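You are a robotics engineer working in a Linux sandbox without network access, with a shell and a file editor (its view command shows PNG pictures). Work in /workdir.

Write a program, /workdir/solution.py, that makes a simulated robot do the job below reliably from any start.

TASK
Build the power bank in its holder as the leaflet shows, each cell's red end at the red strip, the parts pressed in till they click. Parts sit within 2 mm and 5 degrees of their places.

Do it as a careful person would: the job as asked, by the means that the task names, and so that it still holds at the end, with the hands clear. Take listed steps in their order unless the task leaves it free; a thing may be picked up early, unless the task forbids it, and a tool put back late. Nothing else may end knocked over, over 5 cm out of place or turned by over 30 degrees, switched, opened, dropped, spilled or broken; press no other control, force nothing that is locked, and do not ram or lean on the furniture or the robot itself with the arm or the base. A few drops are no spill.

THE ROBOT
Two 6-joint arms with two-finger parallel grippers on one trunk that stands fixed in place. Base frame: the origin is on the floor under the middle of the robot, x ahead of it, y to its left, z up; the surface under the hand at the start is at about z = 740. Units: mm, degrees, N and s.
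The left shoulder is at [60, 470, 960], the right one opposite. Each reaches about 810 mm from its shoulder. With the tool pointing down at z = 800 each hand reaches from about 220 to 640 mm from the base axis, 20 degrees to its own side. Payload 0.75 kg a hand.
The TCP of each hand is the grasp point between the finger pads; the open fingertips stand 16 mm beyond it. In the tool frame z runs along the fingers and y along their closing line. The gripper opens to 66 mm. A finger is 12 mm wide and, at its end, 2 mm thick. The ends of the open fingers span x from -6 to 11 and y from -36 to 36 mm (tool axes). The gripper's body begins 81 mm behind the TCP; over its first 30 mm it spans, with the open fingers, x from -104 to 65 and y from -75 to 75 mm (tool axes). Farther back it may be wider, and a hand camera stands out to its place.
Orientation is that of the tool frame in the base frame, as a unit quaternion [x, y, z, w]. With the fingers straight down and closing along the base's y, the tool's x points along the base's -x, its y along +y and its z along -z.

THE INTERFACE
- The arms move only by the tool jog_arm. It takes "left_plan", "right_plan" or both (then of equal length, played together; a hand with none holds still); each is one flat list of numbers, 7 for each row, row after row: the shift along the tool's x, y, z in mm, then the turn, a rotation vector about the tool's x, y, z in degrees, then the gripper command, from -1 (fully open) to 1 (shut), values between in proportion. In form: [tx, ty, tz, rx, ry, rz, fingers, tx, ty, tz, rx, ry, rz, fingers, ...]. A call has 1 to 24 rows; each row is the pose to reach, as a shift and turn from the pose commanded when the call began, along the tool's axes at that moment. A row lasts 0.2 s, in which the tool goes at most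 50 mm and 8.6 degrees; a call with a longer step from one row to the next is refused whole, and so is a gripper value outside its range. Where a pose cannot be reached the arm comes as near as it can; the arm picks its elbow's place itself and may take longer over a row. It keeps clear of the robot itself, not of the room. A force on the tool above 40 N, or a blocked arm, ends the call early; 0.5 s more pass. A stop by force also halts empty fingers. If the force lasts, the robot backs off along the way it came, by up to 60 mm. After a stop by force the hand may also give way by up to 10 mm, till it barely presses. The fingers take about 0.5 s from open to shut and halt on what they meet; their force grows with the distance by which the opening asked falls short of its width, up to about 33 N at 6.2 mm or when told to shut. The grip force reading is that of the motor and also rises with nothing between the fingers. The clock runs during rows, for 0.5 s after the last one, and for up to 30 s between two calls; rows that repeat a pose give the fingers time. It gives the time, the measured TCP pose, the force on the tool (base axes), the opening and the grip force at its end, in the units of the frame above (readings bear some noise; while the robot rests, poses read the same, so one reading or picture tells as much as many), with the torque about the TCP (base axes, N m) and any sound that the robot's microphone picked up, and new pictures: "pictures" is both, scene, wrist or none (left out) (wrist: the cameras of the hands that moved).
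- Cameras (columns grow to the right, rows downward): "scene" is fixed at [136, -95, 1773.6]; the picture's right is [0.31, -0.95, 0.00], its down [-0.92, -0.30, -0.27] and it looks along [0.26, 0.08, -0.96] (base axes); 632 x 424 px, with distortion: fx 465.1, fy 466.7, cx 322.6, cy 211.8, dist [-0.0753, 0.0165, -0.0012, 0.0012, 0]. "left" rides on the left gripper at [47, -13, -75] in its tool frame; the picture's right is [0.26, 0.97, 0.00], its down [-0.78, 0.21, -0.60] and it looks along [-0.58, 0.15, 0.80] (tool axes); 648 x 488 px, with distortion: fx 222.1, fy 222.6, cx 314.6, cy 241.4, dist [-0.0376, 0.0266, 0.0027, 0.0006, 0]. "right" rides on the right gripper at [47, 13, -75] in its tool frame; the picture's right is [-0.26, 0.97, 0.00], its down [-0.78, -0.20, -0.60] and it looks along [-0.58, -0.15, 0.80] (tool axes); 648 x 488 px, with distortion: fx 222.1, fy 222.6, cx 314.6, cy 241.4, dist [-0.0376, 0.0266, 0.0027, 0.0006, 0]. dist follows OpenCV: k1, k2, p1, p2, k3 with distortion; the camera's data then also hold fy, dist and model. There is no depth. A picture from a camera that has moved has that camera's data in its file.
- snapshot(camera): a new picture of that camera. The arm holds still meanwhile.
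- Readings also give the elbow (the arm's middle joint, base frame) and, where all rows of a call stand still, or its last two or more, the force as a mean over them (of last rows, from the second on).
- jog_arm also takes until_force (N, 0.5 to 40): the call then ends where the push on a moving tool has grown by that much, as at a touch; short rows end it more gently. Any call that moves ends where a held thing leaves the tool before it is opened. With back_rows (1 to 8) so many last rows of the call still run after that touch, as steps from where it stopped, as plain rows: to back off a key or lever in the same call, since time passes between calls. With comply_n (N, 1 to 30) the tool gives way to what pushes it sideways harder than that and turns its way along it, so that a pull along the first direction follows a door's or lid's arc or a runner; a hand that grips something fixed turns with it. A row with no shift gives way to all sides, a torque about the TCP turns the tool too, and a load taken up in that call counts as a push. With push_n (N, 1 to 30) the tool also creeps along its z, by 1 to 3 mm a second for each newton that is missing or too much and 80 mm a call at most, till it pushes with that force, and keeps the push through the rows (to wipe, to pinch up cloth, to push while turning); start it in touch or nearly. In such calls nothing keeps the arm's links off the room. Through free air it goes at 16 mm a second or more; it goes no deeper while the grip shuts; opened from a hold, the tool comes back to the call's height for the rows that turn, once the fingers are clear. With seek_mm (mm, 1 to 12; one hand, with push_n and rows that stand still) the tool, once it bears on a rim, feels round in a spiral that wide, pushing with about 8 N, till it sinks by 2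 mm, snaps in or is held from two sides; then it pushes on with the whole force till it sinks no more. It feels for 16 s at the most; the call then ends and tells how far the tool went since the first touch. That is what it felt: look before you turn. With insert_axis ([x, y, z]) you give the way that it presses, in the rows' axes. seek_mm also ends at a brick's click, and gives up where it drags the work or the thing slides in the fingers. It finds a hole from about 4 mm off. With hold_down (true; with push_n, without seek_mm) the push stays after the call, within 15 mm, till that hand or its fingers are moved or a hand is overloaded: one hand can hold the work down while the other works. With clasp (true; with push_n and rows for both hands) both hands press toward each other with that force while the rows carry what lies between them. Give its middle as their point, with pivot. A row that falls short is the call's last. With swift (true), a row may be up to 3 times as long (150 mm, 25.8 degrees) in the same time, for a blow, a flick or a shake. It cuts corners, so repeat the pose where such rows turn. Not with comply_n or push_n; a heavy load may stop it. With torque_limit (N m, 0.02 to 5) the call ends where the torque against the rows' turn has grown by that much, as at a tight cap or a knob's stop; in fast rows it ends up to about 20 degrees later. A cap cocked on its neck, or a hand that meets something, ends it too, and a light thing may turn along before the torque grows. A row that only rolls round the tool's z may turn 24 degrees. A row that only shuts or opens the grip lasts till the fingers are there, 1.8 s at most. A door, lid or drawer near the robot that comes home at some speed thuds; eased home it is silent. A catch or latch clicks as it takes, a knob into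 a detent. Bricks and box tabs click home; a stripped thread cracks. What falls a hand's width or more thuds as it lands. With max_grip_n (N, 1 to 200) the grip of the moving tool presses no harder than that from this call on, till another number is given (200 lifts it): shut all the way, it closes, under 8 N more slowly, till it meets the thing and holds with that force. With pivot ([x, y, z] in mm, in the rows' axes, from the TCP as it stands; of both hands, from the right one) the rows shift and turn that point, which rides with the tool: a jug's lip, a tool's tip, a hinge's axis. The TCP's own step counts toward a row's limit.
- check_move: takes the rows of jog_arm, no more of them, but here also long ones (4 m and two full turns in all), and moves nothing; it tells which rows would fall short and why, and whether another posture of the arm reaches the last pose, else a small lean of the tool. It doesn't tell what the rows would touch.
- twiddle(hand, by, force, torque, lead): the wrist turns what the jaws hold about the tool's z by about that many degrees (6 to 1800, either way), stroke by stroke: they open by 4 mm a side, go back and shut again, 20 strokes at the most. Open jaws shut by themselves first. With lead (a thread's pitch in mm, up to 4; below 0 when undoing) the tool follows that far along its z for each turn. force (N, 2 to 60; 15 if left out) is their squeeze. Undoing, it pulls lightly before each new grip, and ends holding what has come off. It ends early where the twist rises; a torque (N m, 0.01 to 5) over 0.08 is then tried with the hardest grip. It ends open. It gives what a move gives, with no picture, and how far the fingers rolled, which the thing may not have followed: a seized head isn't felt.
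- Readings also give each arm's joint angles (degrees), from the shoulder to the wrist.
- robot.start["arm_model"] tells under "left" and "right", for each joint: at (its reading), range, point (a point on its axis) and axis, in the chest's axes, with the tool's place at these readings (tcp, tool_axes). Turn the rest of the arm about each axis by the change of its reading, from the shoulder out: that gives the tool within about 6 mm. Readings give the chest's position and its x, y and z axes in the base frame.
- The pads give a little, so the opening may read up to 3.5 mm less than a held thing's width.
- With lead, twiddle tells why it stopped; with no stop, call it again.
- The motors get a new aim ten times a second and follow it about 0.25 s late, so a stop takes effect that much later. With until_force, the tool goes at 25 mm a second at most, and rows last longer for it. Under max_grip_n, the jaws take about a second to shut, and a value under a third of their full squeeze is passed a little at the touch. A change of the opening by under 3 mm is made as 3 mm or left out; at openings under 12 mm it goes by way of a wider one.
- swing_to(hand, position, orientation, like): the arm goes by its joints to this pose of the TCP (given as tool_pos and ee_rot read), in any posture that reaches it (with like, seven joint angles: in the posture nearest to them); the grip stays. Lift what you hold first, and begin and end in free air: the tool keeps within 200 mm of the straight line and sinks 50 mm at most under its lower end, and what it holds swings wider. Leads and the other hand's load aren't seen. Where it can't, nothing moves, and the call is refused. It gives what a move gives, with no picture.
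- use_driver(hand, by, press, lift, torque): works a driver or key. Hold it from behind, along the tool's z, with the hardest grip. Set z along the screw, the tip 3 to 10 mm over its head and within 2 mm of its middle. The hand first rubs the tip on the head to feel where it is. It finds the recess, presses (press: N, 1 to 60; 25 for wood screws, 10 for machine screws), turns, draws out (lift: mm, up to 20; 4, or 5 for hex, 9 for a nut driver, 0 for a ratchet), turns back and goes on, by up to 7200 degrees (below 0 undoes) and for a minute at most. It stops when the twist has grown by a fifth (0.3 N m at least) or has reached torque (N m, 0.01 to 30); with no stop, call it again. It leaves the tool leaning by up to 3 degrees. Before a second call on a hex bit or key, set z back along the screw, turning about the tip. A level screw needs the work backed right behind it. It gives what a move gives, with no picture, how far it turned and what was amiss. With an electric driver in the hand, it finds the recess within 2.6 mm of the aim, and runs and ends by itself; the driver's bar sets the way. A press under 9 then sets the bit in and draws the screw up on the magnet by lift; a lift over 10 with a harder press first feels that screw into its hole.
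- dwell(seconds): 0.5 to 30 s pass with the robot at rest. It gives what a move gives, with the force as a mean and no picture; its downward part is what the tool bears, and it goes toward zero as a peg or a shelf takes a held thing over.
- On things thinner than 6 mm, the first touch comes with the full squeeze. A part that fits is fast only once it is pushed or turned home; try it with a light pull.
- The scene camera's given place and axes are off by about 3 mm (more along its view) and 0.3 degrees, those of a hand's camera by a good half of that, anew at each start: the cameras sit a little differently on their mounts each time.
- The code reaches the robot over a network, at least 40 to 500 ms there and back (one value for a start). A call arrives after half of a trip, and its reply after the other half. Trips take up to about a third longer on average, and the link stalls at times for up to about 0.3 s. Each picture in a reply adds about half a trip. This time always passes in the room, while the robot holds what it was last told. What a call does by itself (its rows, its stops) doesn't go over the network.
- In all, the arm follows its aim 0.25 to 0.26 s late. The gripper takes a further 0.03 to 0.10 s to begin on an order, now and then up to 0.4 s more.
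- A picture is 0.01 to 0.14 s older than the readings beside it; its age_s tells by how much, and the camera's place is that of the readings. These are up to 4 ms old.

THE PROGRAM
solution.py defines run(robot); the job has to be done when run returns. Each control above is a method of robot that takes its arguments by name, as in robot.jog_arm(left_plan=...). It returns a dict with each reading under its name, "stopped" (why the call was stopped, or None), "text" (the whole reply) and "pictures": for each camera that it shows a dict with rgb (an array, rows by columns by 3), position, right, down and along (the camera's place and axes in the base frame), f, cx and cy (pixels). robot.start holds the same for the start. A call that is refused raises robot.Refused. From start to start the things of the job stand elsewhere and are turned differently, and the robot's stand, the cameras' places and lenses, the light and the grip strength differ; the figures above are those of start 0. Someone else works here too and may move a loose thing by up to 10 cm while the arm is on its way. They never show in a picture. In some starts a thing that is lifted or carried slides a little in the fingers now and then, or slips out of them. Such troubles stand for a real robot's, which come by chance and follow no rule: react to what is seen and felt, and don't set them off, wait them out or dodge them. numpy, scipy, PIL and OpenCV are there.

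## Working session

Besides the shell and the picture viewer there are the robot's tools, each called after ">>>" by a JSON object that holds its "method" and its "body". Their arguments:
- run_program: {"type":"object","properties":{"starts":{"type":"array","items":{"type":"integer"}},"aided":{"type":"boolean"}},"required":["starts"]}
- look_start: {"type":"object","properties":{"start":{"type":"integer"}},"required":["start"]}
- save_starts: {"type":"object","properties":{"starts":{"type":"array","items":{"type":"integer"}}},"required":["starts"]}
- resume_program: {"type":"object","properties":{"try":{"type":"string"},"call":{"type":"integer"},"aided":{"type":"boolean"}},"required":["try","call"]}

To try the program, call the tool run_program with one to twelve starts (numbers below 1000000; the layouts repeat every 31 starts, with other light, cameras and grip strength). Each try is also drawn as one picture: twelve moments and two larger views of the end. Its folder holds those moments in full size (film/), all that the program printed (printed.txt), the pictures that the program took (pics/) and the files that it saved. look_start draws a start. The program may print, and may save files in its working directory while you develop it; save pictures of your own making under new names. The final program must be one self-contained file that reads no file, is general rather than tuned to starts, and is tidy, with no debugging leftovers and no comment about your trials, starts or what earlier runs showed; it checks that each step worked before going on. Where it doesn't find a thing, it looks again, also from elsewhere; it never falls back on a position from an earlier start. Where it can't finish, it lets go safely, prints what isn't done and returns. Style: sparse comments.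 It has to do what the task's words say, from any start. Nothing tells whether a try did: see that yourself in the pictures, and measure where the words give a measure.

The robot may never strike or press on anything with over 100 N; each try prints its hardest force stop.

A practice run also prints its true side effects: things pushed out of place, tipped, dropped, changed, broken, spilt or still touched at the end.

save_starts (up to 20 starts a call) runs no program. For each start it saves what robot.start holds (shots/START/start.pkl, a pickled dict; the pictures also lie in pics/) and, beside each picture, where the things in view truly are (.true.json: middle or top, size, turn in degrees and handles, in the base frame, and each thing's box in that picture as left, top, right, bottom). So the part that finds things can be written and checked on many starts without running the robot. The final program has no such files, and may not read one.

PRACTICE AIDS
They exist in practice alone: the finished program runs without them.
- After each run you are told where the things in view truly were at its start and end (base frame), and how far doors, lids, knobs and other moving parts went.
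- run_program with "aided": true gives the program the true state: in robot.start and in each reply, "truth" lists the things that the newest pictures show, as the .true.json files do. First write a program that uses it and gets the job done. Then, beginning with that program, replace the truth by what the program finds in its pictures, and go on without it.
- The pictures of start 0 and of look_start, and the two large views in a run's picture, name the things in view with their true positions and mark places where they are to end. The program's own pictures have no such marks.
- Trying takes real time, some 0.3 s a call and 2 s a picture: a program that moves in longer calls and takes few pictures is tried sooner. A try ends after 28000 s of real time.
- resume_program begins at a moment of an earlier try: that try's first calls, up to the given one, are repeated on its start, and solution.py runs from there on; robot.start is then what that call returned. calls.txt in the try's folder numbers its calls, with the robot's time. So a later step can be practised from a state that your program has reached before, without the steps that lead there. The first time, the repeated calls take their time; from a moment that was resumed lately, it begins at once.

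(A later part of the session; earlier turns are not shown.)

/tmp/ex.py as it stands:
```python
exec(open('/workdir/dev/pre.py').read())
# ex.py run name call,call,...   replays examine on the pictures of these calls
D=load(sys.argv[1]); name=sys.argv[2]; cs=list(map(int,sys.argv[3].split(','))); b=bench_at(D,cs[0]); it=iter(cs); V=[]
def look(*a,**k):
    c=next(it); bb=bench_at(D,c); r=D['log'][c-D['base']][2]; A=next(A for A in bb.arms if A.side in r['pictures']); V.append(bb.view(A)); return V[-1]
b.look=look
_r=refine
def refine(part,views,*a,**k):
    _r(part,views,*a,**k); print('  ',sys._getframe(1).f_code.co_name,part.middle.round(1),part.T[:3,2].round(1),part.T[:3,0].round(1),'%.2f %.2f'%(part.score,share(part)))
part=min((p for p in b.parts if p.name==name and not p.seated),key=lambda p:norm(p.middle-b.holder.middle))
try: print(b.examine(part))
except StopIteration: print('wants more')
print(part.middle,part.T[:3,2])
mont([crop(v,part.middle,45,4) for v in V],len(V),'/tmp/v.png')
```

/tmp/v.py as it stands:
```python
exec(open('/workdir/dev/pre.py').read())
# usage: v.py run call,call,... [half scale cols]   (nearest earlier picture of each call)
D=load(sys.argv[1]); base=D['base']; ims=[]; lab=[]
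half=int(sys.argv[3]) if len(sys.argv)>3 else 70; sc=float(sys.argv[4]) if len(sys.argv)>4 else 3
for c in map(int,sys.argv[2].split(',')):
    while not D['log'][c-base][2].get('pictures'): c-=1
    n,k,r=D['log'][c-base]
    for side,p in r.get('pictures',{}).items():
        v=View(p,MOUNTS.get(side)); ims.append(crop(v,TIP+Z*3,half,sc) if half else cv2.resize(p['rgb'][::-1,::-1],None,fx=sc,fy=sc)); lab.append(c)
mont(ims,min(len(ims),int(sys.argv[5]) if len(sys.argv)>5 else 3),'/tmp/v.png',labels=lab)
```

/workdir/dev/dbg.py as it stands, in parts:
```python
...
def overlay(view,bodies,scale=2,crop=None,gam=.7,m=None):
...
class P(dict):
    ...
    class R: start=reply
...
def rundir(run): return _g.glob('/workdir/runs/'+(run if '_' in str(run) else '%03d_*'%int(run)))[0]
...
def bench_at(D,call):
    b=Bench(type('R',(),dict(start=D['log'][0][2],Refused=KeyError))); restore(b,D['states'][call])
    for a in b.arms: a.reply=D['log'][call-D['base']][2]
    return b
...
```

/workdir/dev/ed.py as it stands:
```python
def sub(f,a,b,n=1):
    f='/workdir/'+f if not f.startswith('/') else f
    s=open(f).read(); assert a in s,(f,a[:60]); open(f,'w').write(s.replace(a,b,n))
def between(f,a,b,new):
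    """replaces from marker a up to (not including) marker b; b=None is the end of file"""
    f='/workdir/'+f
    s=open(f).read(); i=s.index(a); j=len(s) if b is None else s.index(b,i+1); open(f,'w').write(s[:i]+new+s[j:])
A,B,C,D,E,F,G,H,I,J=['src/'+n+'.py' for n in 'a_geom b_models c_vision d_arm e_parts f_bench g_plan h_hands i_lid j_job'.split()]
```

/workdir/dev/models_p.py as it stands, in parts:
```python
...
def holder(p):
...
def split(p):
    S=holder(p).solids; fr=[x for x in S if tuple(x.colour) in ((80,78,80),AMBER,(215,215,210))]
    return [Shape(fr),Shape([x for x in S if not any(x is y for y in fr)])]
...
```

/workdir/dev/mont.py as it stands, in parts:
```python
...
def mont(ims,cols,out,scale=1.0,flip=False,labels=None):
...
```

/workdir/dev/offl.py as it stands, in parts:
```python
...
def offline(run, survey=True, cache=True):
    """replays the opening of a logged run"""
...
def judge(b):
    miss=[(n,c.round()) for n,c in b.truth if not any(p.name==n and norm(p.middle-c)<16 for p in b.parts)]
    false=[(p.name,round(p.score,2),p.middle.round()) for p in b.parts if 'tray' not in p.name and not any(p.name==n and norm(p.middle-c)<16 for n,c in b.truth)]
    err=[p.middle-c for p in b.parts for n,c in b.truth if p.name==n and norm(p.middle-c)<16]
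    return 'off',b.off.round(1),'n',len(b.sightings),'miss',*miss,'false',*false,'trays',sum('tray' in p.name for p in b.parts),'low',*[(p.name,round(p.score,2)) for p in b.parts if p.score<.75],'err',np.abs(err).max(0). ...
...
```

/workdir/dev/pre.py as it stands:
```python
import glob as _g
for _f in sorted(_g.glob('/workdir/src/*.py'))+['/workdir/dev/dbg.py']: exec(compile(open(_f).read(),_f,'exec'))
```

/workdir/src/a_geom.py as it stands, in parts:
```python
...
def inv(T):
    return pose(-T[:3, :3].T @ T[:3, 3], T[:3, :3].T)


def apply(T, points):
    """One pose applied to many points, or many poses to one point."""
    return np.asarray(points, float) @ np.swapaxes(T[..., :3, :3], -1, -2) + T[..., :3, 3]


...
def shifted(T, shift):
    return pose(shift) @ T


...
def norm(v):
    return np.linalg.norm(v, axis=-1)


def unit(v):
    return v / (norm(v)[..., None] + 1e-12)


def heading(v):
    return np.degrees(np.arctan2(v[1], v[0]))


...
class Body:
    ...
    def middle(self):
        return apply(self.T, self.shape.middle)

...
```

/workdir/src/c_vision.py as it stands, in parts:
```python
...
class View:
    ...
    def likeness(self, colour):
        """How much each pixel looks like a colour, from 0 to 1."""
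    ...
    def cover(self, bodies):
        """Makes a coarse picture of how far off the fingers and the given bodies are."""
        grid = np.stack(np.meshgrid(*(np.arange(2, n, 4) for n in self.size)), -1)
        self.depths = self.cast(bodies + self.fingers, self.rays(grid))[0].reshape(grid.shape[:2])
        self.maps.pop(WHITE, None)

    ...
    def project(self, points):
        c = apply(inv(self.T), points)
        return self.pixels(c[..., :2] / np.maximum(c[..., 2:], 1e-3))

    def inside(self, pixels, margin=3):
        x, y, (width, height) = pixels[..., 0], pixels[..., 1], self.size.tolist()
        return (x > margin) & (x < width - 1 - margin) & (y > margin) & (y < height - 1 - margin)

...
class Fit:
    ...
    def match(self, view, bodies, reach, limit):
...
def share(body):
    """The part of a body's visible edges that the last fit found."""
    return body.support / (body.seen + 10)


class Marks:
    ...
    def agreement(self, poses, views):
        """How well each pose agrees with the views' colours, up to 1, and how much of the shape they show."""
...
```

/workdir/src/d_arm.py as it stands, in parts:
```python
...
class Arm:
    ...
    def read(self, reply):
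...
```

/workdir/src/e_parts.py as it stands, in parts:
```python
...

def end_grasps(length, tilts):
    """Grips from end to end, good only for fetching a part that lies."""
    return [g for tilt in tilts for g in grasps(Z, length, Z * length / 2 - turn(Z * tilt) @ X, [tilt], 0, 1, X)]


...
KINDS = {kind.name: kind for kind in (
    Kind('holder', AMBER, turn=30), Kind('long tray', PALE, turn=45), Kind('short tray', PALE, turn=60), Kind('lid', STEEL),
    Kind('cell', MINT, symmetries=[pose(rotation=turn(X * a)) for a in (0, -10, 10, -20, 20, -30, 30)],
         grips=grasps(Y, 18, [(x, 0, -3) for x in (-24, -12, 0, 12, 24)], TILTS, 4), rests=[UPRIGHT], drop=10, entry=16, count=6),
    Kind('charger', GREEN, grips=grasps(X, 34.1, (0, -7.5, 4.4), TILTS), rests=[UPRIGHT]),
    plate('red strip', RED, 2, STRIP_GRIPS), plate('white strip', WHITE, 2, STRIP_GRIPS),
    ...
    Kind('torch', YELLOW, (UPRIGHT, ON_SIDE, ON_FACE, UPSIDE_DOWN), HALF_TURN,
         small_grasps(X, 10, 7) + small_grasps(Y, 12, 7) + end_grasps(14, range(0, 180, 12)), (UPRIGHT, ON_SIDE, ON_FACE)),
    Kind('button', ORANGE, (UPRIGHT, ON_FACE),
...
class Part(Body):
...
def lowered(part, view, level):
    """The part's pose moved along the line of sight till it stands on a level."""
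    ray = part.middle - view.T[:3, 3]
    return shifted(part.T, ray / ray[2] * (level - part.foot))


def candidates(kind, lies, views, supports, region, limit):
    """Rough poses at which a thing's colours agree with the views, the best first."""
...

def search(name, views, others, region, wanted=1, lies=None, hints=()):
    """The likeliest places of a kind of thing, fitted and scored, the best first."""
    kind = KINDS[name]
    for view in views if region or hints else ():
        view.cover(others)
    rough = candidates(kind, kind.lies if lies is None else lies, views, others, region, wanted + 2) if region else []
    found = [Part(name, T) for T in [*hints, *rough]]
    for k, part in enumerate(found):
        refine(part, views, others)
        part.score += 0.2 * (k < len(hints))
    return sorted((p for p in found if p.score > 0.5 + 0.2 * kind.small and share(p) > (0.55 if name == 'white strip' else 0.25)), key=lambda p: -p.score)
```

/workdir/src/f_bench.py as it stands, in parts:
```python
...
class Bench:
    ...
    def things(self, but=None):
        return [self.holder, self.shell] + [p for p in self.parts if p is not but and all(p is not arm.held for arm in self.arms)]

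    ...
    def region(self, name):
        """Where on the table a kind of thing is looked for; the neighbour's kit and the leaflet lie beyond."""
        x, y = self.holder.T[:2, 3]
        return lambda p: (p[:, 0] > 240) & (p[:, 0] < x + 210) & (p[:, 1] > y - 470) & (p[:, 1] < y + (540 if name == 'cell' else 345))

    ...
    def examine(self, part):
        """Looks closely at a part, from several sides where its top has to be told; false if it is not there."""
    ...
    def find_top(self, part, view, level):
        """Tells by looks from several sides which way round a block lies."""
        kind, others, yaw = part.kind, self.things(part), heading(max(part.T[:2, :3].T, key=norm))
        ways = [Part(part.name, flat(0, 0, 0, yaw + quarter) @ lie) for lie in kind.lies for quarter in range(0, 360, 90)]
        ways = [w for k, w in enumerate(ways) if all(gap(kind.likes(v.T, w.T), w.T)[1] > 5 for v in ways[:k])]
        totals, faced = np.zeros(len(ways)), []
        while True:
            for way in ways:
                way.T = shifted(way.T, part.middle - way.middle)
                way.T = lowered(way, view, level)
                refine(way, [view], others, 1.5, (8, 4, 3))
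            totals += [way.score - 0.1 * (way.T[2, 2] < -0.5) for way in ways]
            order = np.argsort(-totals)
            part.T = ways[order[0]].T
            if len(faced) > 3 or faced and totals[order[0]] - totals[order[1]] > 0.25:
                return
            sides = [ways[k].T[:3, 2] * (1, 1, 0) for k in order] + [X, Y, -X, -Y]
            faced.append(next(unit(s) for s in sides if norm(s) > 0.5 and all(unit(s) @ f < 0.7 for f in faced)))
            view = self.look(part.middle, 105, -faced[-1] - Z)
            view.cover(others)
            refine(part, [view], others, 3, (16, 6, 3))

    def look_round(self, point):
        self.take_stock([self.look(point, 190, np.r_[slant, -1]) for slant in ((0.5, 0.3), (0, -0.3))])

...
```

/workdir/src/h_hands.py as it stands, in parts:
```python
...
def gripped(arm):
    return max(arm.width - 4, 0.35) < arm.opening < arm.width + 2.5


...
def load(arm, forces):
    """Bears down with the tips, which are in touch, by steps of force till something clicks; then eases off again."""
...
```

```bash
cd /workdir; python /tmp/ex.py 066_start2 torch 71,72,74 | tail -42; cp /tmp/v.png /tmp/v1.png; python /tmp/v.py 066_start2 75,76,85 70 3 3
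```

```text
   search [ 541.8 -157.2  747.2] [ 1.   0.1 -0. ] [-0.1  1.  -0. ] 1.04 0.63
   search [ 541.7 -158.2  744.7] [1.  0.1 0. ] [ 0.  0. -1.] 1.02 0.63
   find_top [ 542.1 -157.3  751.3] [0. 0. 1.] [ 0.1 -1.   0. ] 0.54 0.51
   find_top [ 542.6 -158.8  753.5] [0. 0. 1.] [ 1.   0.1 -0. ] 0.78 0.63
   find_top [ 542.2 -159.5  749.8] [ 0.1 -1.   0. ] [-0. -0. -1.] 1.13 0.94
   find_top [ 541.9 -158.   748.1] [ 1.   0.1 -0. ] [-0. -0. -1.] 1.03 0.64
   find_top [ 542.1 -159.2  749.9] [-0.1  1.  -0. ] [-0. -0. -1.] 1.14 0.78
   find_top [ 541.7 -158.   748. ] [-1.  -0.1  0. ] [-0. -0. -1.] 1.18 0.78
   find_top [ 541.6 -157.1  748.9] [-1.  -0.1  0. ] [ 0.1 -1.   0. ] 1.21 0.76
   find_top [ 542.7 -159.3  751.2] [ 0.1 -1.   0. ] [1.  0.1 0. ] 0.93 0.75
   find_top [ 541.9 -157.1  748.9] [ 1.   0.1 -0. ] [-0.1  1.  -0. ] 1.05 0.64
   find_top [ 542.7 -159.   751.2] [-0.1  1.  -0. ] [-1.  -0.1 -0. ] 0.87 0.62
   find_top [ 542.1 -157.3  751.3] [-0. -0. -1.] [ 0.1 -1.   0. ] 1.07 0.76
   find_top [ 542.6 -158.8  753.5] [-0. -0. -1.] [ 1.   0.1 -0. ] 1.32 0.93
   find_top [ 535.9 -159.   754.5] [-0.  0. -1.] [ 1.   0.1 -0. ] 1.06 0.71
   find_top [ 539. -157.  752.] [ 0. -0.  1.] [ 0.1 -1.  -0. ] 0.42 0.34
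   find_top [ 537.2 -158.9  753.3] [-0. -0.  1.] [1.  0.1 0. ] 0.64 0.52
   find_top [ 541.8 -158.8  751.2] [ 0.1 -1.  -0. ] [ 0.  0. -1.] 1.05 0.94
   find_top [ 539.  -158.8  751.7] [1.  0.1 0. ] [-0.  0. -1.] 0.89 0.66
   find_top [ 541.8 -158.6  751.2] [-0.1  1.   0. ] [ 0.  0. -1.] 1.00 0.81
   find_top [ 539.1 -159.   751.5] [-1.  -0.1  0. ] [-0. -0. -1.] 0.95 0.46
   find_top [ 538.5 -157.4  751.2] [-1.  -0.1 -0. ] [ 0.1 -1.  -0. ] 0.61 0.37
   find_top [ 541.1 -158.8  752. ] [ 0.1 -1.   0. ] [1.  0.1 0. ] 0.97 0.80
   find_top [ 538.8 -157.3  751.3] [1.  0.1 0. ] [-0.1  1.   0. ] 0.51 0.39
   find_top [ 541.1 -158.6  752. ] [-0.1  1.   0. ] [-1.  -0.1 -0. ] 1.02 0.69
   find_top [ 538.9 -157.   751.8] [-0.  0. -1.] [ 0.1 -1.  -0. ] 0.95 0.55
   find_top [ 537.1 -158.9  753.2] [ 0.  0. -1.] [1.  0.1 0. ] 1.06 0.71
   find_top [ 542.2 -158.8  750.5] [ 0.1 -1.  -0. ] [ 0.  0. -1.] 0.84 0.71
   find_top [ 542.1 -159.9  751.8] [-0. -0.  1.] [ 0.1 -1.  -0. ] 0.75 0.52
   find_top [ 542.2 -162.8  752.4] [-0.  0.  1.] [1.  0.1 0. ] 0.72 0.57
   find_top [ 542.2 -158.4  750. ] [ 0.1 -1.  -0. ] [ 0.  0. -1.] 0.84 0.70
   find_top [ 542.5 -158.1  748.1] [1.  0.1 0. ] [ 0. -0. -1.] 1.16 0.76
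   find_top [ 542.2 -158.4  750.1] [-0.1  1.   0. ] [ 0.  0. -1.] 1.11 0.91
   find_top [ 542.3 -158.1  748.1] [-1.  -0.1 -0. ] [ 0. -0. -1.] 1.20 0.66
   find_top [ 542.5 -157.8  751. ] [-1.  -0.1 -0. ] [ 0.1 -1.  -0. ] 0.98 0.53
   find_top [ 542.2 -160.9  751.2] [ 0.2 -1.   0. ] [ 1.   0.2 -0. ] 0.74 0.51
   find_top [ 542.7 -157.8  751. ] [1.  0.1 0. ] [-0.1  1.   0. ] 1.19 0.61
   find_top [ 542.2 -160.6  751.3] [-0.2  1.  -0. ] [-1.  -0.2  0. ] 0.85 0.66
   find_top [ 542.1 -160.   751.7] [ 0.  0. -1.] [ 0.1 -1.   0. ] 0.98 0.72
   find_top [ 542.2 -163.   752.2] [ 0. -0. -1.] [1.  0.1 0. ] 1.27 0.82
wants more
[ 542.23 -162.99  752.23] [ 0. -0. -1.]
```

View /tmp/v1.png

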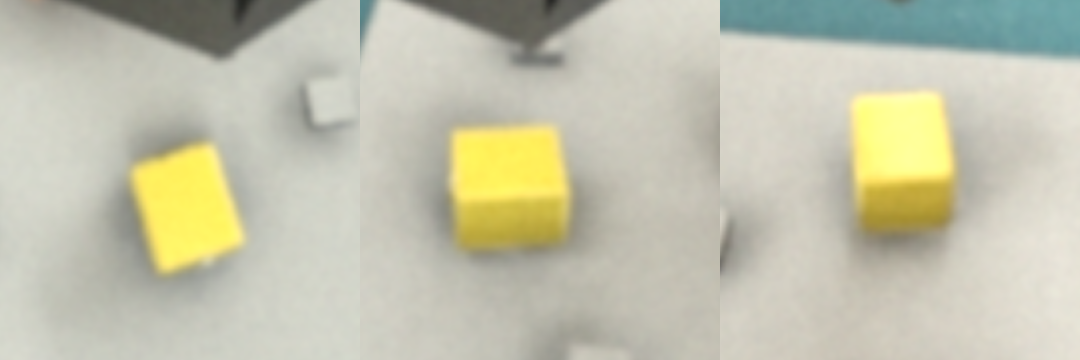

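View /tmp/v.png

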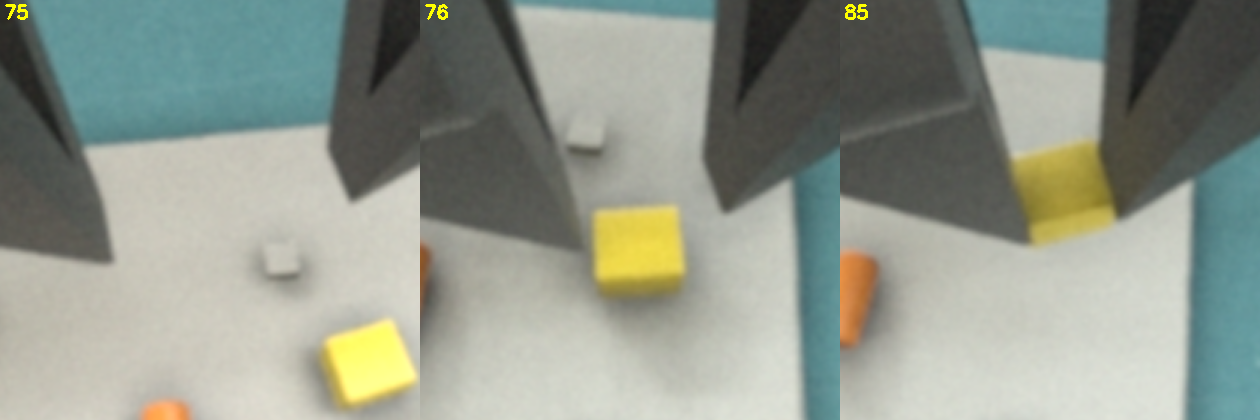

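```bash
cd /workdir; grep -H "left the tool" runs/*/trace.txt | cut -c1-120; python - <<'EOF'
import glob,re,collections
d=collections.defaultdict(list)
for f in sorted(glob.glob('runs/06*/trace.txt')):
    name=None
    for l in open(f):
        m=re.match(r'\d+ PLAN (\w+)',l)
        if m: name=m.group(1)
        m=re.search(r'op (\d+\.\d)',l)
        if m: d[name].append(float(m.group(1)))
for k,v in d.items(): print(k,sorted(collections.Counter(v).items()))
EOF
cat > /tmp/t.py <<'EOF'
exec(open('/workdir/dev/pre.py').read())
D=load('066_start2')
for c in range(84,92):
    n,k,r=D['log'][c-D['base']]; print(c,n,len(k.get('right_plan',[]))//7,r['t'],r['right_tool_pos'],r['right_opening'],r.get('heard'),r['stopped'])
EOF
python /tmp/t.py; cat runs/066_start2/printed.txt | tail -5 | cut -c1-300; ls runs/066_start2 runs/066_start2/film
```

```text
runs/052_start6/trace.txt:44 SETBACK in pick stopped in row 3 (right hand): the held thing left the tool; the commanded 
runs/060_start1/trace.txt:237 SETBACK in pick stopped in row 6 (left hand): the held thing left the tool; the commanded 
runs/066_start2/trace.txt:86 SETBACK in rest stopped in row 23 (right hand): the held thing left the tool; the commanded
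charger [(33.6, 4), (33.7, 6), (33.8, 10), (33.9, 4)]
torch [(10.7, 4), (10.8, 15), (10.9, 7), (11.1, 2), (12.8, 1), (12.9, 1)]
gauge [(9.9, 2), (24.7, 3), (24.8, 15), (24.9, 7)]
button [(7.0, 1), (7.2, 4), (7.3, 3), (7.4, 5), (7.5, 10), (7.6, 16), (7.7, 5), (7.8, 2), (8.7, 1)]
guard [(1.3, 6), (1.4, 12), (1.5, 3)]
red [(0.6, 3), (0.7, 14), (0.8, 4), (0.9, 6)]
white [(0.7, 17), (0.8, 6), (0.9, 8)]
cell [(16.6, 3), (16.8, 9), (17.0, 23), (17.1, 27), (17.2, 18)]
84 jog_arm 3 253.1 [542.2, -158.6, 770.9] 12.8 None None
85 jog_arm 8 255.3 [542.1, -158.6, 804.9] 12.8 None None
86 jog_arm 24 261.2 [479.6, -73.5, 868.8] 0.0 thud, thud stopped in row 23 (right hand): the held thing left the tool; the commanded pose is now the measured one
87 jog_arm 3 262.6 [481.6, -74.3, 869.1] 26.0 None None
88 swing_to 0 263.4 [481.7, -74.3, 869.1] 26.0 None None
89 swing_to 0 264.2 [480.0, -75.8, 863.1] 26.0 None None
90 jog_arm 20 268.8 [392.4, -470.6, 988.4] 26.0 None None
91 jog_arm 20 273.5 [448.6, -82.4, 850.0] 26.0 None None
86 SETBACK in rest stopped in row 23 (right hand): the held thing left the tool; the commanded pose is now the measured one
Stopped, since no torch was found. Not put in: torch, gauge, button, guard, red strip, white strip, cell, cell, cell, cell, cell, cell, lid.
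steps ch70 | calls 137 cpu 114
runs/066_start2:
calls.txt
film
film.png
log.pkl
pics
printed.txt
solution.py
states.pkl
trace.txt

runs/066_start2/film:
00_0s.png
01_23s.png
02_49s.png
03_87s.png
04_110s.png
05_165s.png
06_194s.png
07_231s.png
08_279s.png
09_365s.png
10_455s.png
11_509s.png
```

```bash
cd /workdir; ./e <<'EOF'
between(F,"        totals, faced = np.zeros(len(ways)), []","    def look_round",'''        totals, signs, faced = np.zeros(len(ways)), np.zeros(len(ways)), []
        for way in ways:
            way.T = shifted(way.T, part.middle - way.middle)
            way.T = lowered(way, view, level)
        while True:
            for k, way in enumerate(ways):
                refine(way, [view], others, 2.5, (14, 6, 3))
                totals[k] += way.score - 0.1 * (way.T[2, 2] < -0.5)
                signs[k] += top_shown(way, view)
                way.T = lowered(way, view, level)
            order = np.argsort(-totals - 1.5 * signs)
            part.T = ways[order[0]].T
            if len(faced) > 3 or faced and signs[order[0]] > 0.5:
                return
            sides = [ways[k].T[:3, 2] * (1, 1, 0) for k in order] + [X, Y, -X, -Y]
            faced.append(next(unit(s) for s in sides if norm(s) > 0.5 and all(unit(s) @ f < 0.7 for f in faced)))
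            view = self.look(part.middle, 105, -faced[-1] - Z)
            view.cover(others)

''')
sub(E,'''def search(name, views''','''def top_shown(part, view):
    """From -1 to 1, how surely a view shows a block's lens or display where the block's pose has it."""
    points = apply(part.T, [(x, y, part.shape.high[2]) for x in (-1.5, 0, 1.5) for y in (-1.5, 0, 1.5)])
    pixels, facing = view.project(points), unit(view.T[:3, 3] - points[4]) @ part.T[:3, 2]
    x, y = pixels[view.inside(pixels)].round().astype(int).T
    free = view.depths[y // 4, x // 4] > apply(inv(view.T), points[4])[2] - 5
    return (2 * view.likeness(part.shape.solids[-1].colour)[y, x] - 1) @ free / 9 * np.clip(4 * facing - 1, 0, 1) * min(share(part) / 0.6, 1)


def search(name, views''')
sub(H,"arm.opening < arm.width + 2.5","arm.opening < arm.width + (-0.1 if arm.held.kind.small else 2.5)")
sub(E,"end_grasps(14, range(0, 180, 12))","end_grasps(14, range(0, 180, 12), 8)")
sub(E,"def end_grasps(length, tilts):","def end_grasps(length, tilts, cost=1):")
sub(E,"[tilt], 0, 1, X)]","[tilt], 0, cost, X)]")
EOF
cat dev/ed.py; cat > /tmp/top.py <<'EOF'
exec(open('/workdir/dev/pre.py').read())
import re
_ts=top_shown; rec=[]
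def top_shown(p,v):
    r=_ts(p,v); rec.append((p.T[:3,2].copy(),r,p.score)); return r
for run in sys.argv[1:]:
    L=open(rundir(run)+'/trace.txt').read().splitlines(); D=None
    for i,l in enumerate(L):
        m=re.match(r'\d+ EXAMINE (torch|gauge) True.*z(\[.*?\]) (h\S+) (true.*)',l)
        if not m: continue
        cs=[]; j=i-1
        while ' look ' in L[j]: cs.insert(0,int(L[j].split()[0])); j-=1
        D=D or load(run); name=m.group(1); b=bench_at(D,cs[0]); it=iter(cs); rec.clear()
        def look(*a,**k):
            c=next(it); bb=bench_at(D,c); r=D['log'][c-D['base']][2]; A=next(A for A in bb.arms if A.side in r['pictures']); return bb.view(A)
        b.look=look
        part=min((p for p in b.parts if p.name==name and not p.seated),key=lambda p:norm(p.middle-b.holder.middle))
        try: r=b.examine(part)
        except StopIteration: r='more'
        n=12; R=np.array([x[1] for x in rec]).reshape(-1,n); S=np.array([x[2] for x in rec]).reshape(-1,n)
        dirs=[rec[-n+k][0] for k in range(n)]; k0=np.argmax(S.sum(0)+1.5*R.sum(0))
        oth=[k for k in range(n) if dirs[k]@dirs[k0]<0.7]
        print(run,name,cs,r,'was',m.group(2),'now',part.T[:3,2].round(1),'%.0f'%heading(part.T[:3,2]),m.group(4)[-22:],'own',R[:,k0].round(1),'other max %.1f'%R[:,oth].max(),'scores %.2f %.2f'%(S.sum(0)[k0],S.sum(0)[oth].max()),flush=True)
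EOF
(python /tmp/top.py 066_start0 066_start2 066_start7 066_start8 066_start9 066_start10 > /tmp/o1 2>&1 &  python /tmp/top.py $(ls runs | grep 060_) > /tmp/o2 2>&1; wait); cat /tmp/o1 /tmp/o2
```

```text
def sub(f,a,b,n=1):
    f='/workdir/'+f if not f.startswith('/') else f
    s=open(f).read(); assert a in s,(f,a[:60]); open(f,'w').write(s.replace(a,b,n))
def between(f,a,b,new):
    """replaces from marker a up to (not including) marker b; b=None is the end of file"""
    f='/workdir/'+f
    s=open(f).read(); i=s.index(a); j=len(s) if b is None else s.index(b,i+1); open(f,'w').write(s[:i]+new+s[j:])
A,B,C,D,E,F,G,H,I,J=['src/'+n+'.py' for n in 'a_geom b_models c_vision d_arm e_parts f_bench g_plan h_hands i_lid j_job'.split()]
066_start0 torch [65, 67, 69, 70] more was [1.   0.08 0.  ] now [ 1.   0.1 -0. ] 5   745] t90 y94 740-750 own [-0. -0. -0. -0.] other max -0.0 scores 4.63 4.42
066_start0 gauge [118, 119, 121, 122, 124] True was [0.78 0.62 0.  ] now [-0.8 -0.6 -0. ] -142   745] t90 y37 740-751 own [-0.  -0.   0.4 -0.  -0. ] other max -0.0 scores 5.33 5.21
066_start0 gauge [142, 143, 145] True was [-1.    0.02 -0.  ] now [-1.  0. -0.] 179  779] t90 y-82 773-784 own [-0.  -0.   0.6] other max -0.0 scores 3.13 2.71
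066_start0 gauge [154, 155, 157] True was [-1.    0.03 -0.  ] now [-1.  0. -0.] 178  779] t90 y-82 773-784 own [-0.  -0.   0.9] other max 0.0 scores 2.98 2.58
066_start0 gauge [167, 168, 170, 173, 176] True was [-1.    0.03  0.  ] now [-1.  0. -0.] 178  779] t90 y-82 773-784 own [-0.  -0.   0.7] other max -0.0 scores 2.88 2.51
066_start0 gauge [186, 187, 189, 192, 195] True was [-1.    0.03  0.  ] now [-1.  0. -0.] 178  779] t90 y-82 773-784 own [-0.  -0.   0.8] other max -0.0 scores 2.86 2.44
066_start0 gauge [205, 206, 208] True was [-1.    0.04 -0.  ] now [-1.  0. -0.] 178  779] t90 y-82 773-784 own [-0.  -0.   0.7] other max 0.0 scores 2.93 2.56
066_start0 gauge [218, 219, 221, 224, 227] True was [-1.    0.04  0.  ] now [-1.  0.  0.] 178  779] t90 y-82 773-784 own [-0.  -0.   0.4 -0.  -0. ] other max 0.0 scores 4.47 4.10
066_start0 gauge [237, 238, 240] True was [-1.    0.03 -0.  ] now [-1.  0. -0.] 178  779] t90 y-82 773-784 own [-0.  -0.   0.8] other max 0.1 scores 3.07 2.69
066_start0 gauge [250, 251, 253] True was [-1.    0.04  0.  ] now [-1.  0. -0.] 178  779] t90 y-82 773-784 own [-0.   0.6] other max 0.0 scores 2.00 1.75
066_start0 gauge [263, 264, 266] more was [-1.    0.03 -0.  ] now [-1.  0. -0.] 178  779] t90 y-82 773-784 own [-0.  -0.   0.2] other max -0.0 scores 2.93 2.57
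066_start0 gauge [276, 277, 279] True was [-1.    0.04 -0.  ] now [-1.  0. -0.] 178  779] t90 y-82 773-784 own [-0.  -0.   0.6] other max -0.0 scores 2.91 2.56
066_start0 gauge [289, 290, 292] True was [-1.    0.03 -0.  ] now [-1.  0. -0.] 178  779] t90 y-82 773-784 own [-0.  -0.   0.6] other max 0.0 scores 2.84 2.50
066_start0 gauge [302, 303, 305] True was [-1.    0.03 -0.  ] now [-1.  0. -0.] 178  779] t90 y-82 773-784 own [-0.  -0.   0.5] other max -0.0 scores 3.01 2.63
066_start0 gauge [315, 316, 318, 321, 324] True was [-1.    0.03  0.  ] now [-1.  0. -0.] 178  779] t90 y-82 773-784 own [-0.  -0.   0.7] other max 0.0 scores 3.02 2.70
066_start0 gauge [334, 335, 337] True was [-1.    0.03 -0.  ] now [-1.  0. -0.] 178  779] t90 y-82 773-784 own [-0.  -0.   0.7] other max -0.0 scores 2.89 2.53
066_start2 torch [71, 72, 74] more was [-1.  -0.1 -0. ] now [ 0. -0. -1.] -14 751] t90 y-173 746-756 own [-0. -0. -0.] other max -0.0 scores 3.65 3.24
066_start7 torch [75, 77, 79] True was [-0.76 -0.65 -0.  ] now [-0.8 -0.6  0. ] -140  745] t90 y-50 740-750 own [-0.   0.9] other max 0.5 scores 2.37 2.39
066_start7 gauge [123, 124, 125] True was [-0.37 -0.93 -0.  ] now [-0.4 -0.9 -0. ] -112  751] t90 y173 746-757 own [-0.  -0.   0.8] other max -0.0 scores 3.15 2.95
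066_start8 torch [76, 77, 78, 79, 81] True was [ 0.64 -0.77 -0.  ] now [ 0.6 -0.8 -0. ] -50   745] t90 y40 740-750 own [-0. -0.  0. -0. -0.] other max 0.5 scores 5.45 5.41
066_start8 gauge [130, 132] more was [0.87 0.5  0.  ] now [0.9 0.5 0. ] 30 745] t90 y-149 740-751 own [-0. -0.] other max -0.0 scores 2.37 2.05
066_start9 torch [70, 72, 75] True was [0.23 0.97 0.  ] now [0.2 1.  0. ] 77  745] t90 y167 740-750 own [0.  0.5] other max 0.0 scores 2.18 1.98
066_start9 gauge [111, 112, 114, 115, 117] True was [-0.37 -0.93 -0.  ] now [0.4 0.9 0. ] 68 751] t90 y-139 746-757 own [-0. -0.  0. -0. -0.] other max -0.0 scores 5.15 5.20
066_start9 gauge [141, 144, 147, 148, 150] True was [ 0.  0. -1.] now [ 0.  0. -1.] 27 781] t180 y113 773-790 own [-0. -0. -0. -0. -0.] other max 0.3 scores 3.77 2.72
066_start10 torch [71, 73, 74, 76, 78] True was [-0.91 -0.41 -0.  ] now [-0.9 -0.4  0. ] -156  745] t90 y-66 740-750 own [-0.  -0.  -0.   0.6] other max -0.0 scores 4.36 4.41
066_start10 gauge [118, 120, 122, 123, 125] True was [-0.9  -0.44  0.  ] now [-0.9 -0.4  0. ] -155 8 745] t90 y26 740-751 own [-0. -0.  1.] other max -0.0 scores 3.00 2.62
060_start0 torch [87, 90, 91, 92, 94] True was [1.   0.07 0.  ] now [1.  0.1 0. ] 4   745] t90 y94 740-750 own [-0. -0. -0. -0. -0.] other max -0.0 scores 5.58 5.45
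060_start0 gauge [136, 137, 139, 140, 142] True was [0.78 0.62 0.  ] now [-0.8 -0.6 -0. ] -142   745] t90 y37 740-751 own [-0.  -0.   0.3 -0.  -0. ] other max -0.0 scores 5.29 5.23
060_start0 gauge [164, 165] True was [ 0.48 -0.88  0.  ] now [ 0.5 -0.9  0. ] -61 779] t90 y-160 773-784 own [-0.   0.9] other max -0.0 scores 2.07 1.82
060_start1 torch [70, 72, 73, 75] more was [ 1.   -0.03  0.  ] now [ 1. -0. -0.] -2   745] t90 y87 740-750 own [-0. -0.  0. -0.] other max 0.5 scores 4.55 4.60
060_start1 gauge [109, 111, 113, 114, 116] True was [ 1.   -0.09  0.  ] now [ 1.  -0.1  0. ] -5 751] t90 y-147 746-757 own [-0. -0.  0. -0. -0.] other max -0.0 scores 4.83 4.61
060_start3 torch [76, 77, 79] True was [-0.61 -0.8  -0.  ] now [-0.6 -0.8 -0. ] -127  745] t90 y-37 740-750 own [-0.  -0.   0.9] other max -0.0 scores 3.41 3.57
060_start3 gauge [123, 125] True was [-0.36  0.93  0.  ] now [-0.4  0.9  0. ] 111  745] t90 y-68 740-751 own [-0.  1.] other max 0.0 scores 2.49 1.91
060_start3 gauge [126, 127] True was [-0.36  0.93  0.  ] now [-0.4  0.9  0. ] 111  745] t90 y-68 740-751 own [0.5 1. ] other max -0.0 scores 2.54 1.98
060_start3 gauge [128, 129] True was [-0.36  0.93  0.  ] now [-0.4  0.9  0. ] 111  745] t90 y-68 740-751 own [0.5 1. ] other max -0.0 scores 2.57 2.00
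060_start5 torch [84, 85] more was [ 0.9   0.43 -0.  ] now [ 0.9  0.4 -0. ] 26  745] t90 y115 740-750 own [-0.  0.] other max -0.0 scores 2.47 2.34
060_start5 gauge [128, 130, 132] True was [-0.74 -0.67  0.  ] now [-0.7 -0.7 -0. ] -138  751] t90 y-90 746-757 own [-0.   0.9] other max -0.0 scores 2.14 1.97
060_start6 torch [72, 74, 76, 78] True was [ 0.47 -0.88 -0.  ] now [ 0.5 -0.9  0. ] -62   751] t90 y28 746-756 own [-0. -0. -0.  1.] other max 0.5 scores 4.55 4.63
060_start6 gauge [108, 109, 112] True was [ 0.54 -0.84  0.  ] now [ 0.5 -0.8  0. ] -57  745] t90 y123 740-751 own [-0.  1.] other max 0.0 scores 2.39 2.02
060_start8 torch [87, 88, 89, 90, 92] True was [ 0.63 -0.77  0.  ] now [ 0.6 -0.8  0. ] -51   745] t90 y40 740-750 own [-0. -0.  0. -0. -0.] other max -0.0 scores 5.51 5.27
060_start8 torch [94, 95, 96, 99, 101] True was [ 0.63 -0.77 -0.  ] now [ 0.6 -0.8 -0. ] -50   745] t90 y40 740-750 own [-0.  -0.   0.4 -0.  -0. ] other max -0.0 scores 5.62 5.26
060_start8 torch [103, 104, 105, 108, 110] True was [ 0.63 -0.77  0.  ] now [ 0.6 -0.8 -0. ] -50   745] t90 y40 740-750 own [-0.  -0.   0.4 -0.  -0. ] other max -0.0 scores 5.56 5.23
```

```bash
cd /workdir; ./e <<'EOF'
sub(F,"way.score - 0.1 * (way.T[2, 2] < -0.5)","way.score - 0.2 * (way.T[2, 2] < -0.5)")
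sub('/tmp/top.py',"rec.append((p.T[:3,2].copy(),r,p.score)); return r","rec.append((p.T[:3,2].copy(),r,p.score))\n    if r>0.2 and p.name=='torch': IM.append(overlay(v,[p],4,(p.middle,200,200))); LB.append('%.1f %.2f %.2f'%(r,share(p),p.T[2,2]))\n    return r")
sub('/tmp/top.py',"rec=[]","rec=[]; IM=[]; LB=[]")
sub('/tmp/top.py',"(torch|gauge)","(torch)")
EOF
echo "mont(IM,7,'/tmp/v.png',labels=LB)" >> /tmp/top.py; python /tmp/top.py 066_start7 066_start8 060_start1 060_start6 066_start9
```

```text
066_start7 torch [75, 77, 79] True was [-0.76 -0.65 -0.  ] now [-0.8 -0.6  0. ] -140  745] t90 y-50 740-750 own [-0.   0.9] other max 0.5 scores 2.37 2.39
066_start8 torch [76, 77, 78, 79, 81] True was [ 0.64 -0.77 -0.  ] now [ 0.6 -0.8 -0. ] -50   745] t90 y40 740-750 own [-0. -0.  0. -0. -0.] other max 0.5 scores 5.45 5.41
060_start1 torch [70, 72, 73, 75] more was [ 1.   -0.03  0.  ] now [ 1. -0. -0.] -2   745] t90 y87 740-750 own [-0. -0.  0. -0.] other max 0.5 scores 4.55 4.60
060_start6 torch [72, 74, 76, 78] True was [ 0.47 -0.88 -0.  ] now [ 0.5 -0.9  0. ] -62   751] t90 y28 746-756 own [-0. -0. -0.  1.] other max 0.5 scores 4.55 4.63
066_start9 torch [70, 72, 75] True was [0.23 0.97 0.  ] now [0.2 1.  0. ] 77  745] t90 y167 740-750 own [0.  0.5] other max 0.0 scores 2.18 1.98
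```

View /tmp/v.png

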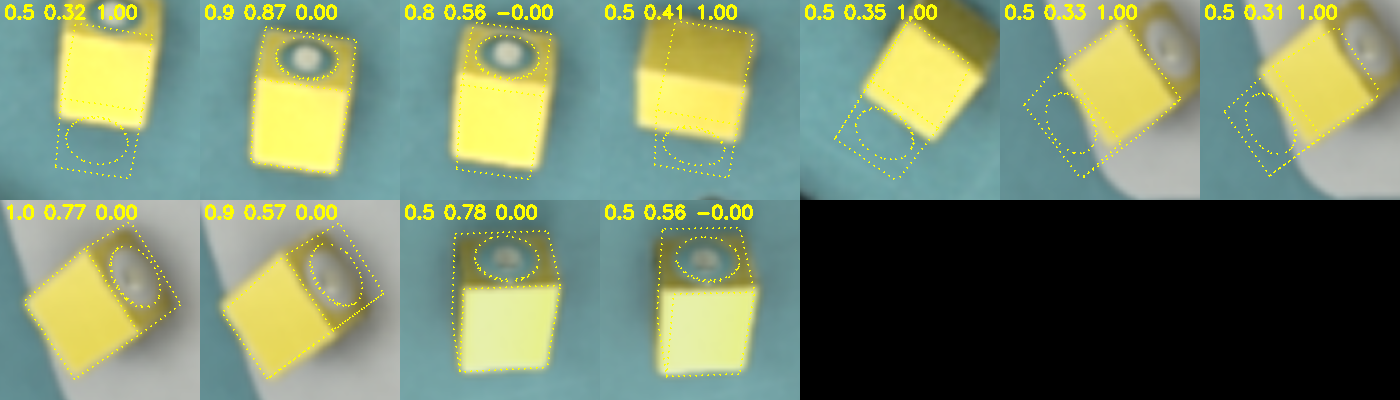

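```bash
cd /workdir; ./e <<'EOF'
sub(E,"    return (2 * view.likeness(part.shape.solids[-1].colour)[y, x] - 1) @ free / 9 * np.clip(4 * facing - 1, 0, 1) * min(share(part) / 0.6, 1)",
"    shown = (2 * view.likeness(part.shape.solids[-1].colour)[y, x] - 1) @ free / 9 * np.clip(4 * facing - 1, 0, 1)\n    return min(shown, max(5 * share(part) - 2, 0))")
EOF
cat dev/offl.py; cat src/a_geom.py | sed -n 75,183p
```

```text
exec(open('/workdir/dev/pre.py').read())
def offline(run, survey=True, cache=True):
    """replays the opening of a logged run"""
    D=load(run); L=[(i,r) for i,(n,k,r) in enumerate(D['log']) if i and r.get('pictures')]
    b=Bench(type('R',(),dict(start=D['log'][0][2],Refused=KeyError))); it=iter(L)
    def nxt(*a,**k):
        i,r=next(it)
        for A in b.arms: A.read(r)
        b.at=i; return next(A for A in b.arms if A.side in r['pictures'])
    first=next(int(l.split()[0]) for l in open(rundir(run)+'/trace.txt') if 'STOCK' in l)
    idx=[i for i,r in L if i<=first]
    g=globals(); old=g['send']; g['send']=nxt
    b.look=lambda *a,**k:b.view(nxt())
    f='/tmp/cal_%s.pkl'%rundir(run).split('/')[-1]
    if cache and os.path.exists(f):
        restore(b,pickle.load(open(f,'rb')))
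        for _ in idx[:-8]: nxt()
    else:
        for A in b.arms: b.find_mount(A)
        b.find_holder()
        while b.at<idx[-9]:
            A=nxt()
            if b.sight(A,[b.holder.T] if sum(s[0] is A for s in b.sightings)<3 else None): b.calibrate()
        pickle.dump(state(b),open(f,'wb'))
    g['send']=old; b.views=[b.look() for _ in range(8)]
    T={}
    for n,k,r in D['log'][:first+1]:
        for t in r.get('truth',[]):
            if t['name'] in NAMES and not any(n==NAMES[t['name']] and norm(c-t['centre'])<5 for n,c in T.values()): T[len(T)]=(NAMES[t['name']],np.array(t['centre']))
            if t['name']=='lower shell': b.off=b.holder.T[:3,3]+(0,0,22)-t['centre']
    b.truth=[(n,c+b.off) for n,c in T.values()]
    return b
def judge(b):
    miss=[(n,c.round()) for n,c in b.truth if not any(p.name==n and norm(p.middle-c)<16 for p in b.parts)]
    false=[(p.name,round(p.score,2),p.middle.round()) for p in b.parts if 'tray' not in p.name and not any(p.name==n and norm(p.middle-c)<16 for n,c in b.truth)]
    err=[p.middle-c for p in b.parts for n,c in b.truth if p.name==n and norm(p.middle-c)<16]
    return 'off',b.off.round(1),'n',len(b.sightings),'miss',*miss,'false',*false,'trays',sum('tray' in p.name for p in b.parts),'low',*[(p.name,round(p.score,2)) for p in b.parts if p.score<.75],'err',np.abs(err).max(0).round()
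if __name__=='__main__' and sys.argv[0].endswith('offl.py'):
    for d in sorted(sum([_g.glob('/workdir/runs/'+a+'*') for a in sys.argv[1:]],[])):
        t=time.time(); b=offline(d.split('/')[-1]); t1=time.time(); b.take_stock(b.views); print(d[-11:],*judge(b),'t %.0f %.0f'%(t1-t,time.time()-t1),flush=True)
def wrap(angle):
    return (angle + 180) % 360 - 180


def angle_between(a, b):
    return np.degrees(np.arccos(np.clip(unit(a) @ unit(b), -1, 1)))


def gap(A, B):
    """Distance and angle between two poses."""
    return norm(A[:3, 3] - B[:3, 3]), norm(turn_of(inv(A) @ B))


def blend(A, B, u):
    return pose(A[:3, 3] + u * (B[:3, 3] - A[:3, 3]), A[:3, :3] @ turn(u * turn_of(inv(A) @ B)))


# ---------------------------------------------------------------- shapes

class Solid:
    """A convex piece of a thing. Quiet pieces hide what is behind them but give no edges."""

    def __init__(self, points, colour, quiet=False):
        self.points, self.colour, self.quiet = np.asarray(points, float), colour, quiet
        self.hull = hull = ConvexHull(self.points)
        same = np.abs(hull.equations[:, None] - hull.equations).max(2) < 1e-5
        first, face = np.unique(same.argmax(1), return_inverse=True)
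        self.normals, self.offsets = hull.equations[first, :3], hull.equations[first, 3]
        self.edges = [(*np.delete(hull.simplices[i], k), face[i], face[j])
                      for i, row in enumerate(hull.neighbors) for k, j in enumerate(row) if i < j and face[i] != face[j]]


def prism(outline, z0, z1, colour, frame=np.eye(4), quiet=False):
    return Solid(apply(frame, [(x, y, z) for z in (z0, z1) for x, y in outline]), colour, quiet)


def box(x0, x1, y0, y1, z0, z1, colour, quiet=False):
    return prism([(x0, y0), (x1, y0), (x1, y1), (x0, y1)], z0, z1, colour, quiet=quiet)


def circle(x, y, radius, n=20):
    a = np.arange(n) * 2 * np.pi / n
    return np.c_[x + radius * np.cos(a), y + radius * np.sin(a)]


def rounded(half_x, half_y, radius):
    a = np.radians((np.arange(4)[:, None] * 90 + np.linspace(0, 90, 5)).ravel())
    sx, sy = np.repeat([1, -1, -1, 1], 5), np.repeat([1, 1, -1, -1], 5)
    return np.c_[sx * (half_x - radius) + radius * np.cos(a), sy * (half_y - radius) + radius * np.sin(a)]


def rim(x, y, half_x, half_y, wall, z0, z1, colour):
    """Four walls round an opening."""
    a, b = half_x + wall, half_y + wall
    return [box(x + s * half_x, x + s * a, y - b, y + b, z0, z1, colour) for s in (-1, 1)] + \
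           [box(x - half_x, x + half_x, y + s * half_y, y + s * b, z0, z1, colour) for s in (-1, 1)]


class Shape:
    def __init__(self, solids, grain=5):
        self.solids = solids
        self.planes = np.vstack([np.c_[s.normals, s.offsets] for s in solids])
        self.first_plane = np.cumsum([0] + [len(s.offsets) for s in solids])[:-1]
        self.skin = np.unique(np.vstack([np.linspace(s.points[a], s.points[b], int(norm(s.points[a] - s.points[b]) / grain) + 2)
                                         for s in solids for a, b, _, _ in s.edges]).round(1), axis=0)
        self.points = np.vstack([s.points for s in solids])
        self.first = np.cumsum([0] + [len(s.points) for s in solids])[:-1]
        self.low, self.high = self.points.min(0), self.points.max(0)
        self.middle, self.radius = (self.low + self.high) / 2, norm(self.high - self.low) / 2
        rows = []
        for k, s in enumerate(solids):
            for a, b, f, g in [] if s.quiet else s.edges:
                n = int(norm(s.points[a] - s.points[b]) / 8) + 1
                rows += [(k, self.first[k] + a, self.first[k] + b, i / n, (i + 1) / n, *s.normals[f], *s.normals[g])
                         for i in range(n)]
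        rows = np.array(rows).reshape(-1, 11)
        self.owner, self.ends = rows[:, 0].astype(int), rows[:, 1:3].astype(int)
        self.span, self.n1, self.n2 = rows[:, 3:5], rows[:, 5:8], rows[:, 8:]
        a, b = self.points[self.ends[:, 0]], self.points[self.ends[:, 1]]
        self.a, self.b = a + (b - a) * self.span[:, :1], a + (b - a) * self.span[:, 1:]
        self.sharp = (self.n1 * self.n2).sum(1) < 0.85

    def distances(self, points):
        """How far each point is from the shape, below zero inside."""
        return np.maximum.reduceat(points @ self.planes[:, :3].T + self.planes[:, 3], self.first_plane, axis=1).min(1)


class Body:
    """A shape at a pose. Only fitted bodies give edges to a fit."""

    def __init__(self, shape, T, fitted=True):
        self.shape, self.T, self.fitted = shape, T, fitted
        self.support = self.seen = 0

    @property
    def middle(self):
        return apply(self.T, self.shape.middle)

    def distance(self, points, far):
        s, p = self.shape, apply(inv(self.T), points)
        return s.distances(p[((p > s.low - far) & (p < s.high + far)).all(1)]).min(initial=far)


def clearance(these, those, far=6.0):
    least = far
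    for a, b in itertools.product(these, those):
        if norm(a.middle - b.middle) < a.shape.radius + b.shape.radius + far:
            least = min(least, a.distance(apply(b.T, b.shape.skin), far), b.distance(apply(a.T, a.shape.skin), far))
    return least
```

```bash
cd /workdir; cat > /tmp/t.py <<'EOF'
exec(open('/workdir/dev/offl.py').read().split("if __name__")[0])
b=offline('066_start2')
print(judge(b)); print([(p.name,p.middle.round(),round(p.score,2)) for p in b.parts])
b.parts=[]
for v in b.views: v.cover(b.things())
kind=KINDS['long tray']
R=candidates(kind,kind.lies,b.views,b.things(),b.region('long tray'),6)
for T in R:
    p=Part('long tray',T); a=kind.marks.agreement(T[None],b.views)[0][0]; refine(p,b.views,b.things()); print(T[:3,3].round(),round(heading(T[:3,0])),'%.2f'%a,p.middle.round(),'%.2f %.2f'%(p.score,share(p)))
print([(n,c.round()) for n,c in b.truth])
mont([v.rgb.clip(0,255).astype(np.uint8)[::2,::2] for v in b.views],4,'/tmp/v.png')
EOF
python /tmp/t.py
```

```text
Traceback (most recent call last):
  File "/tmp/t.py", line 3, in <module>
    print(judge(b)); print([(p.name,p.middle.round(),round(p.score,2)) for p in b.parts])
          ~~~~~^^^
  File "<string>", line 37, in judge
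ValueError: zero-size array to reduction operation maximum which has no identity
```

View /tmp/v.png

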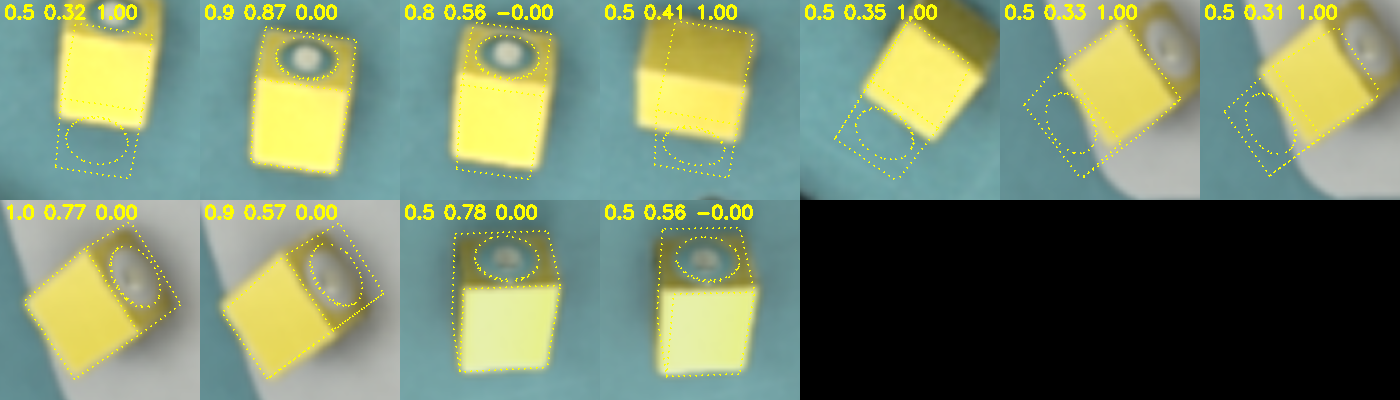

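```bash
cd /workdir; sed -i '3d' /tmp/t.py; python /tmp/t.py
```

```text
[ 566. -215.  738.] 2 0.50 [ 567. -218.  743.] 0.60 0.27
[506. 245. 740.] -2 0.49 [515. 246. 747.] 0.60 0.45
[ 579. -255.  739.] -33 0.44 [ 581. -262.  743.] 0.40 0.06
[ 564. -238.  739.] 38 0.40 [ 568. -242.  749.] 0.37 0.05
[505. 281. 745.] 36 0.33 [499. 276. 749.] 0.33 0.07
[ 565. -172.  738.] -43 0.33 [ 566. -173.  744.] 0.33 0.02
[('red strip', array([657., 245., 754.])), ('white strip', array([611., 245., 754.])), ('guard', array([ 654., -187.,  754.])), ('cell', array([398., 311., 755.])), ('cell', array([465., 221., 757.])), ('cell', array([329., 215., 749.])), ('cell', array([533., 300., 755.])), ('cell', array([532., 246., 755.])), ('cell', array([545., 163., 755.])), ('charger', array([ 623., -269.,  759.])), ('gauge', array([ 407., -279.,  745.])), ('button', array([ 551., -200.,  750.])), ('torch', array([ 542., -160.,  751.])), ('lid', array([357.,  27., 767.]))]
```

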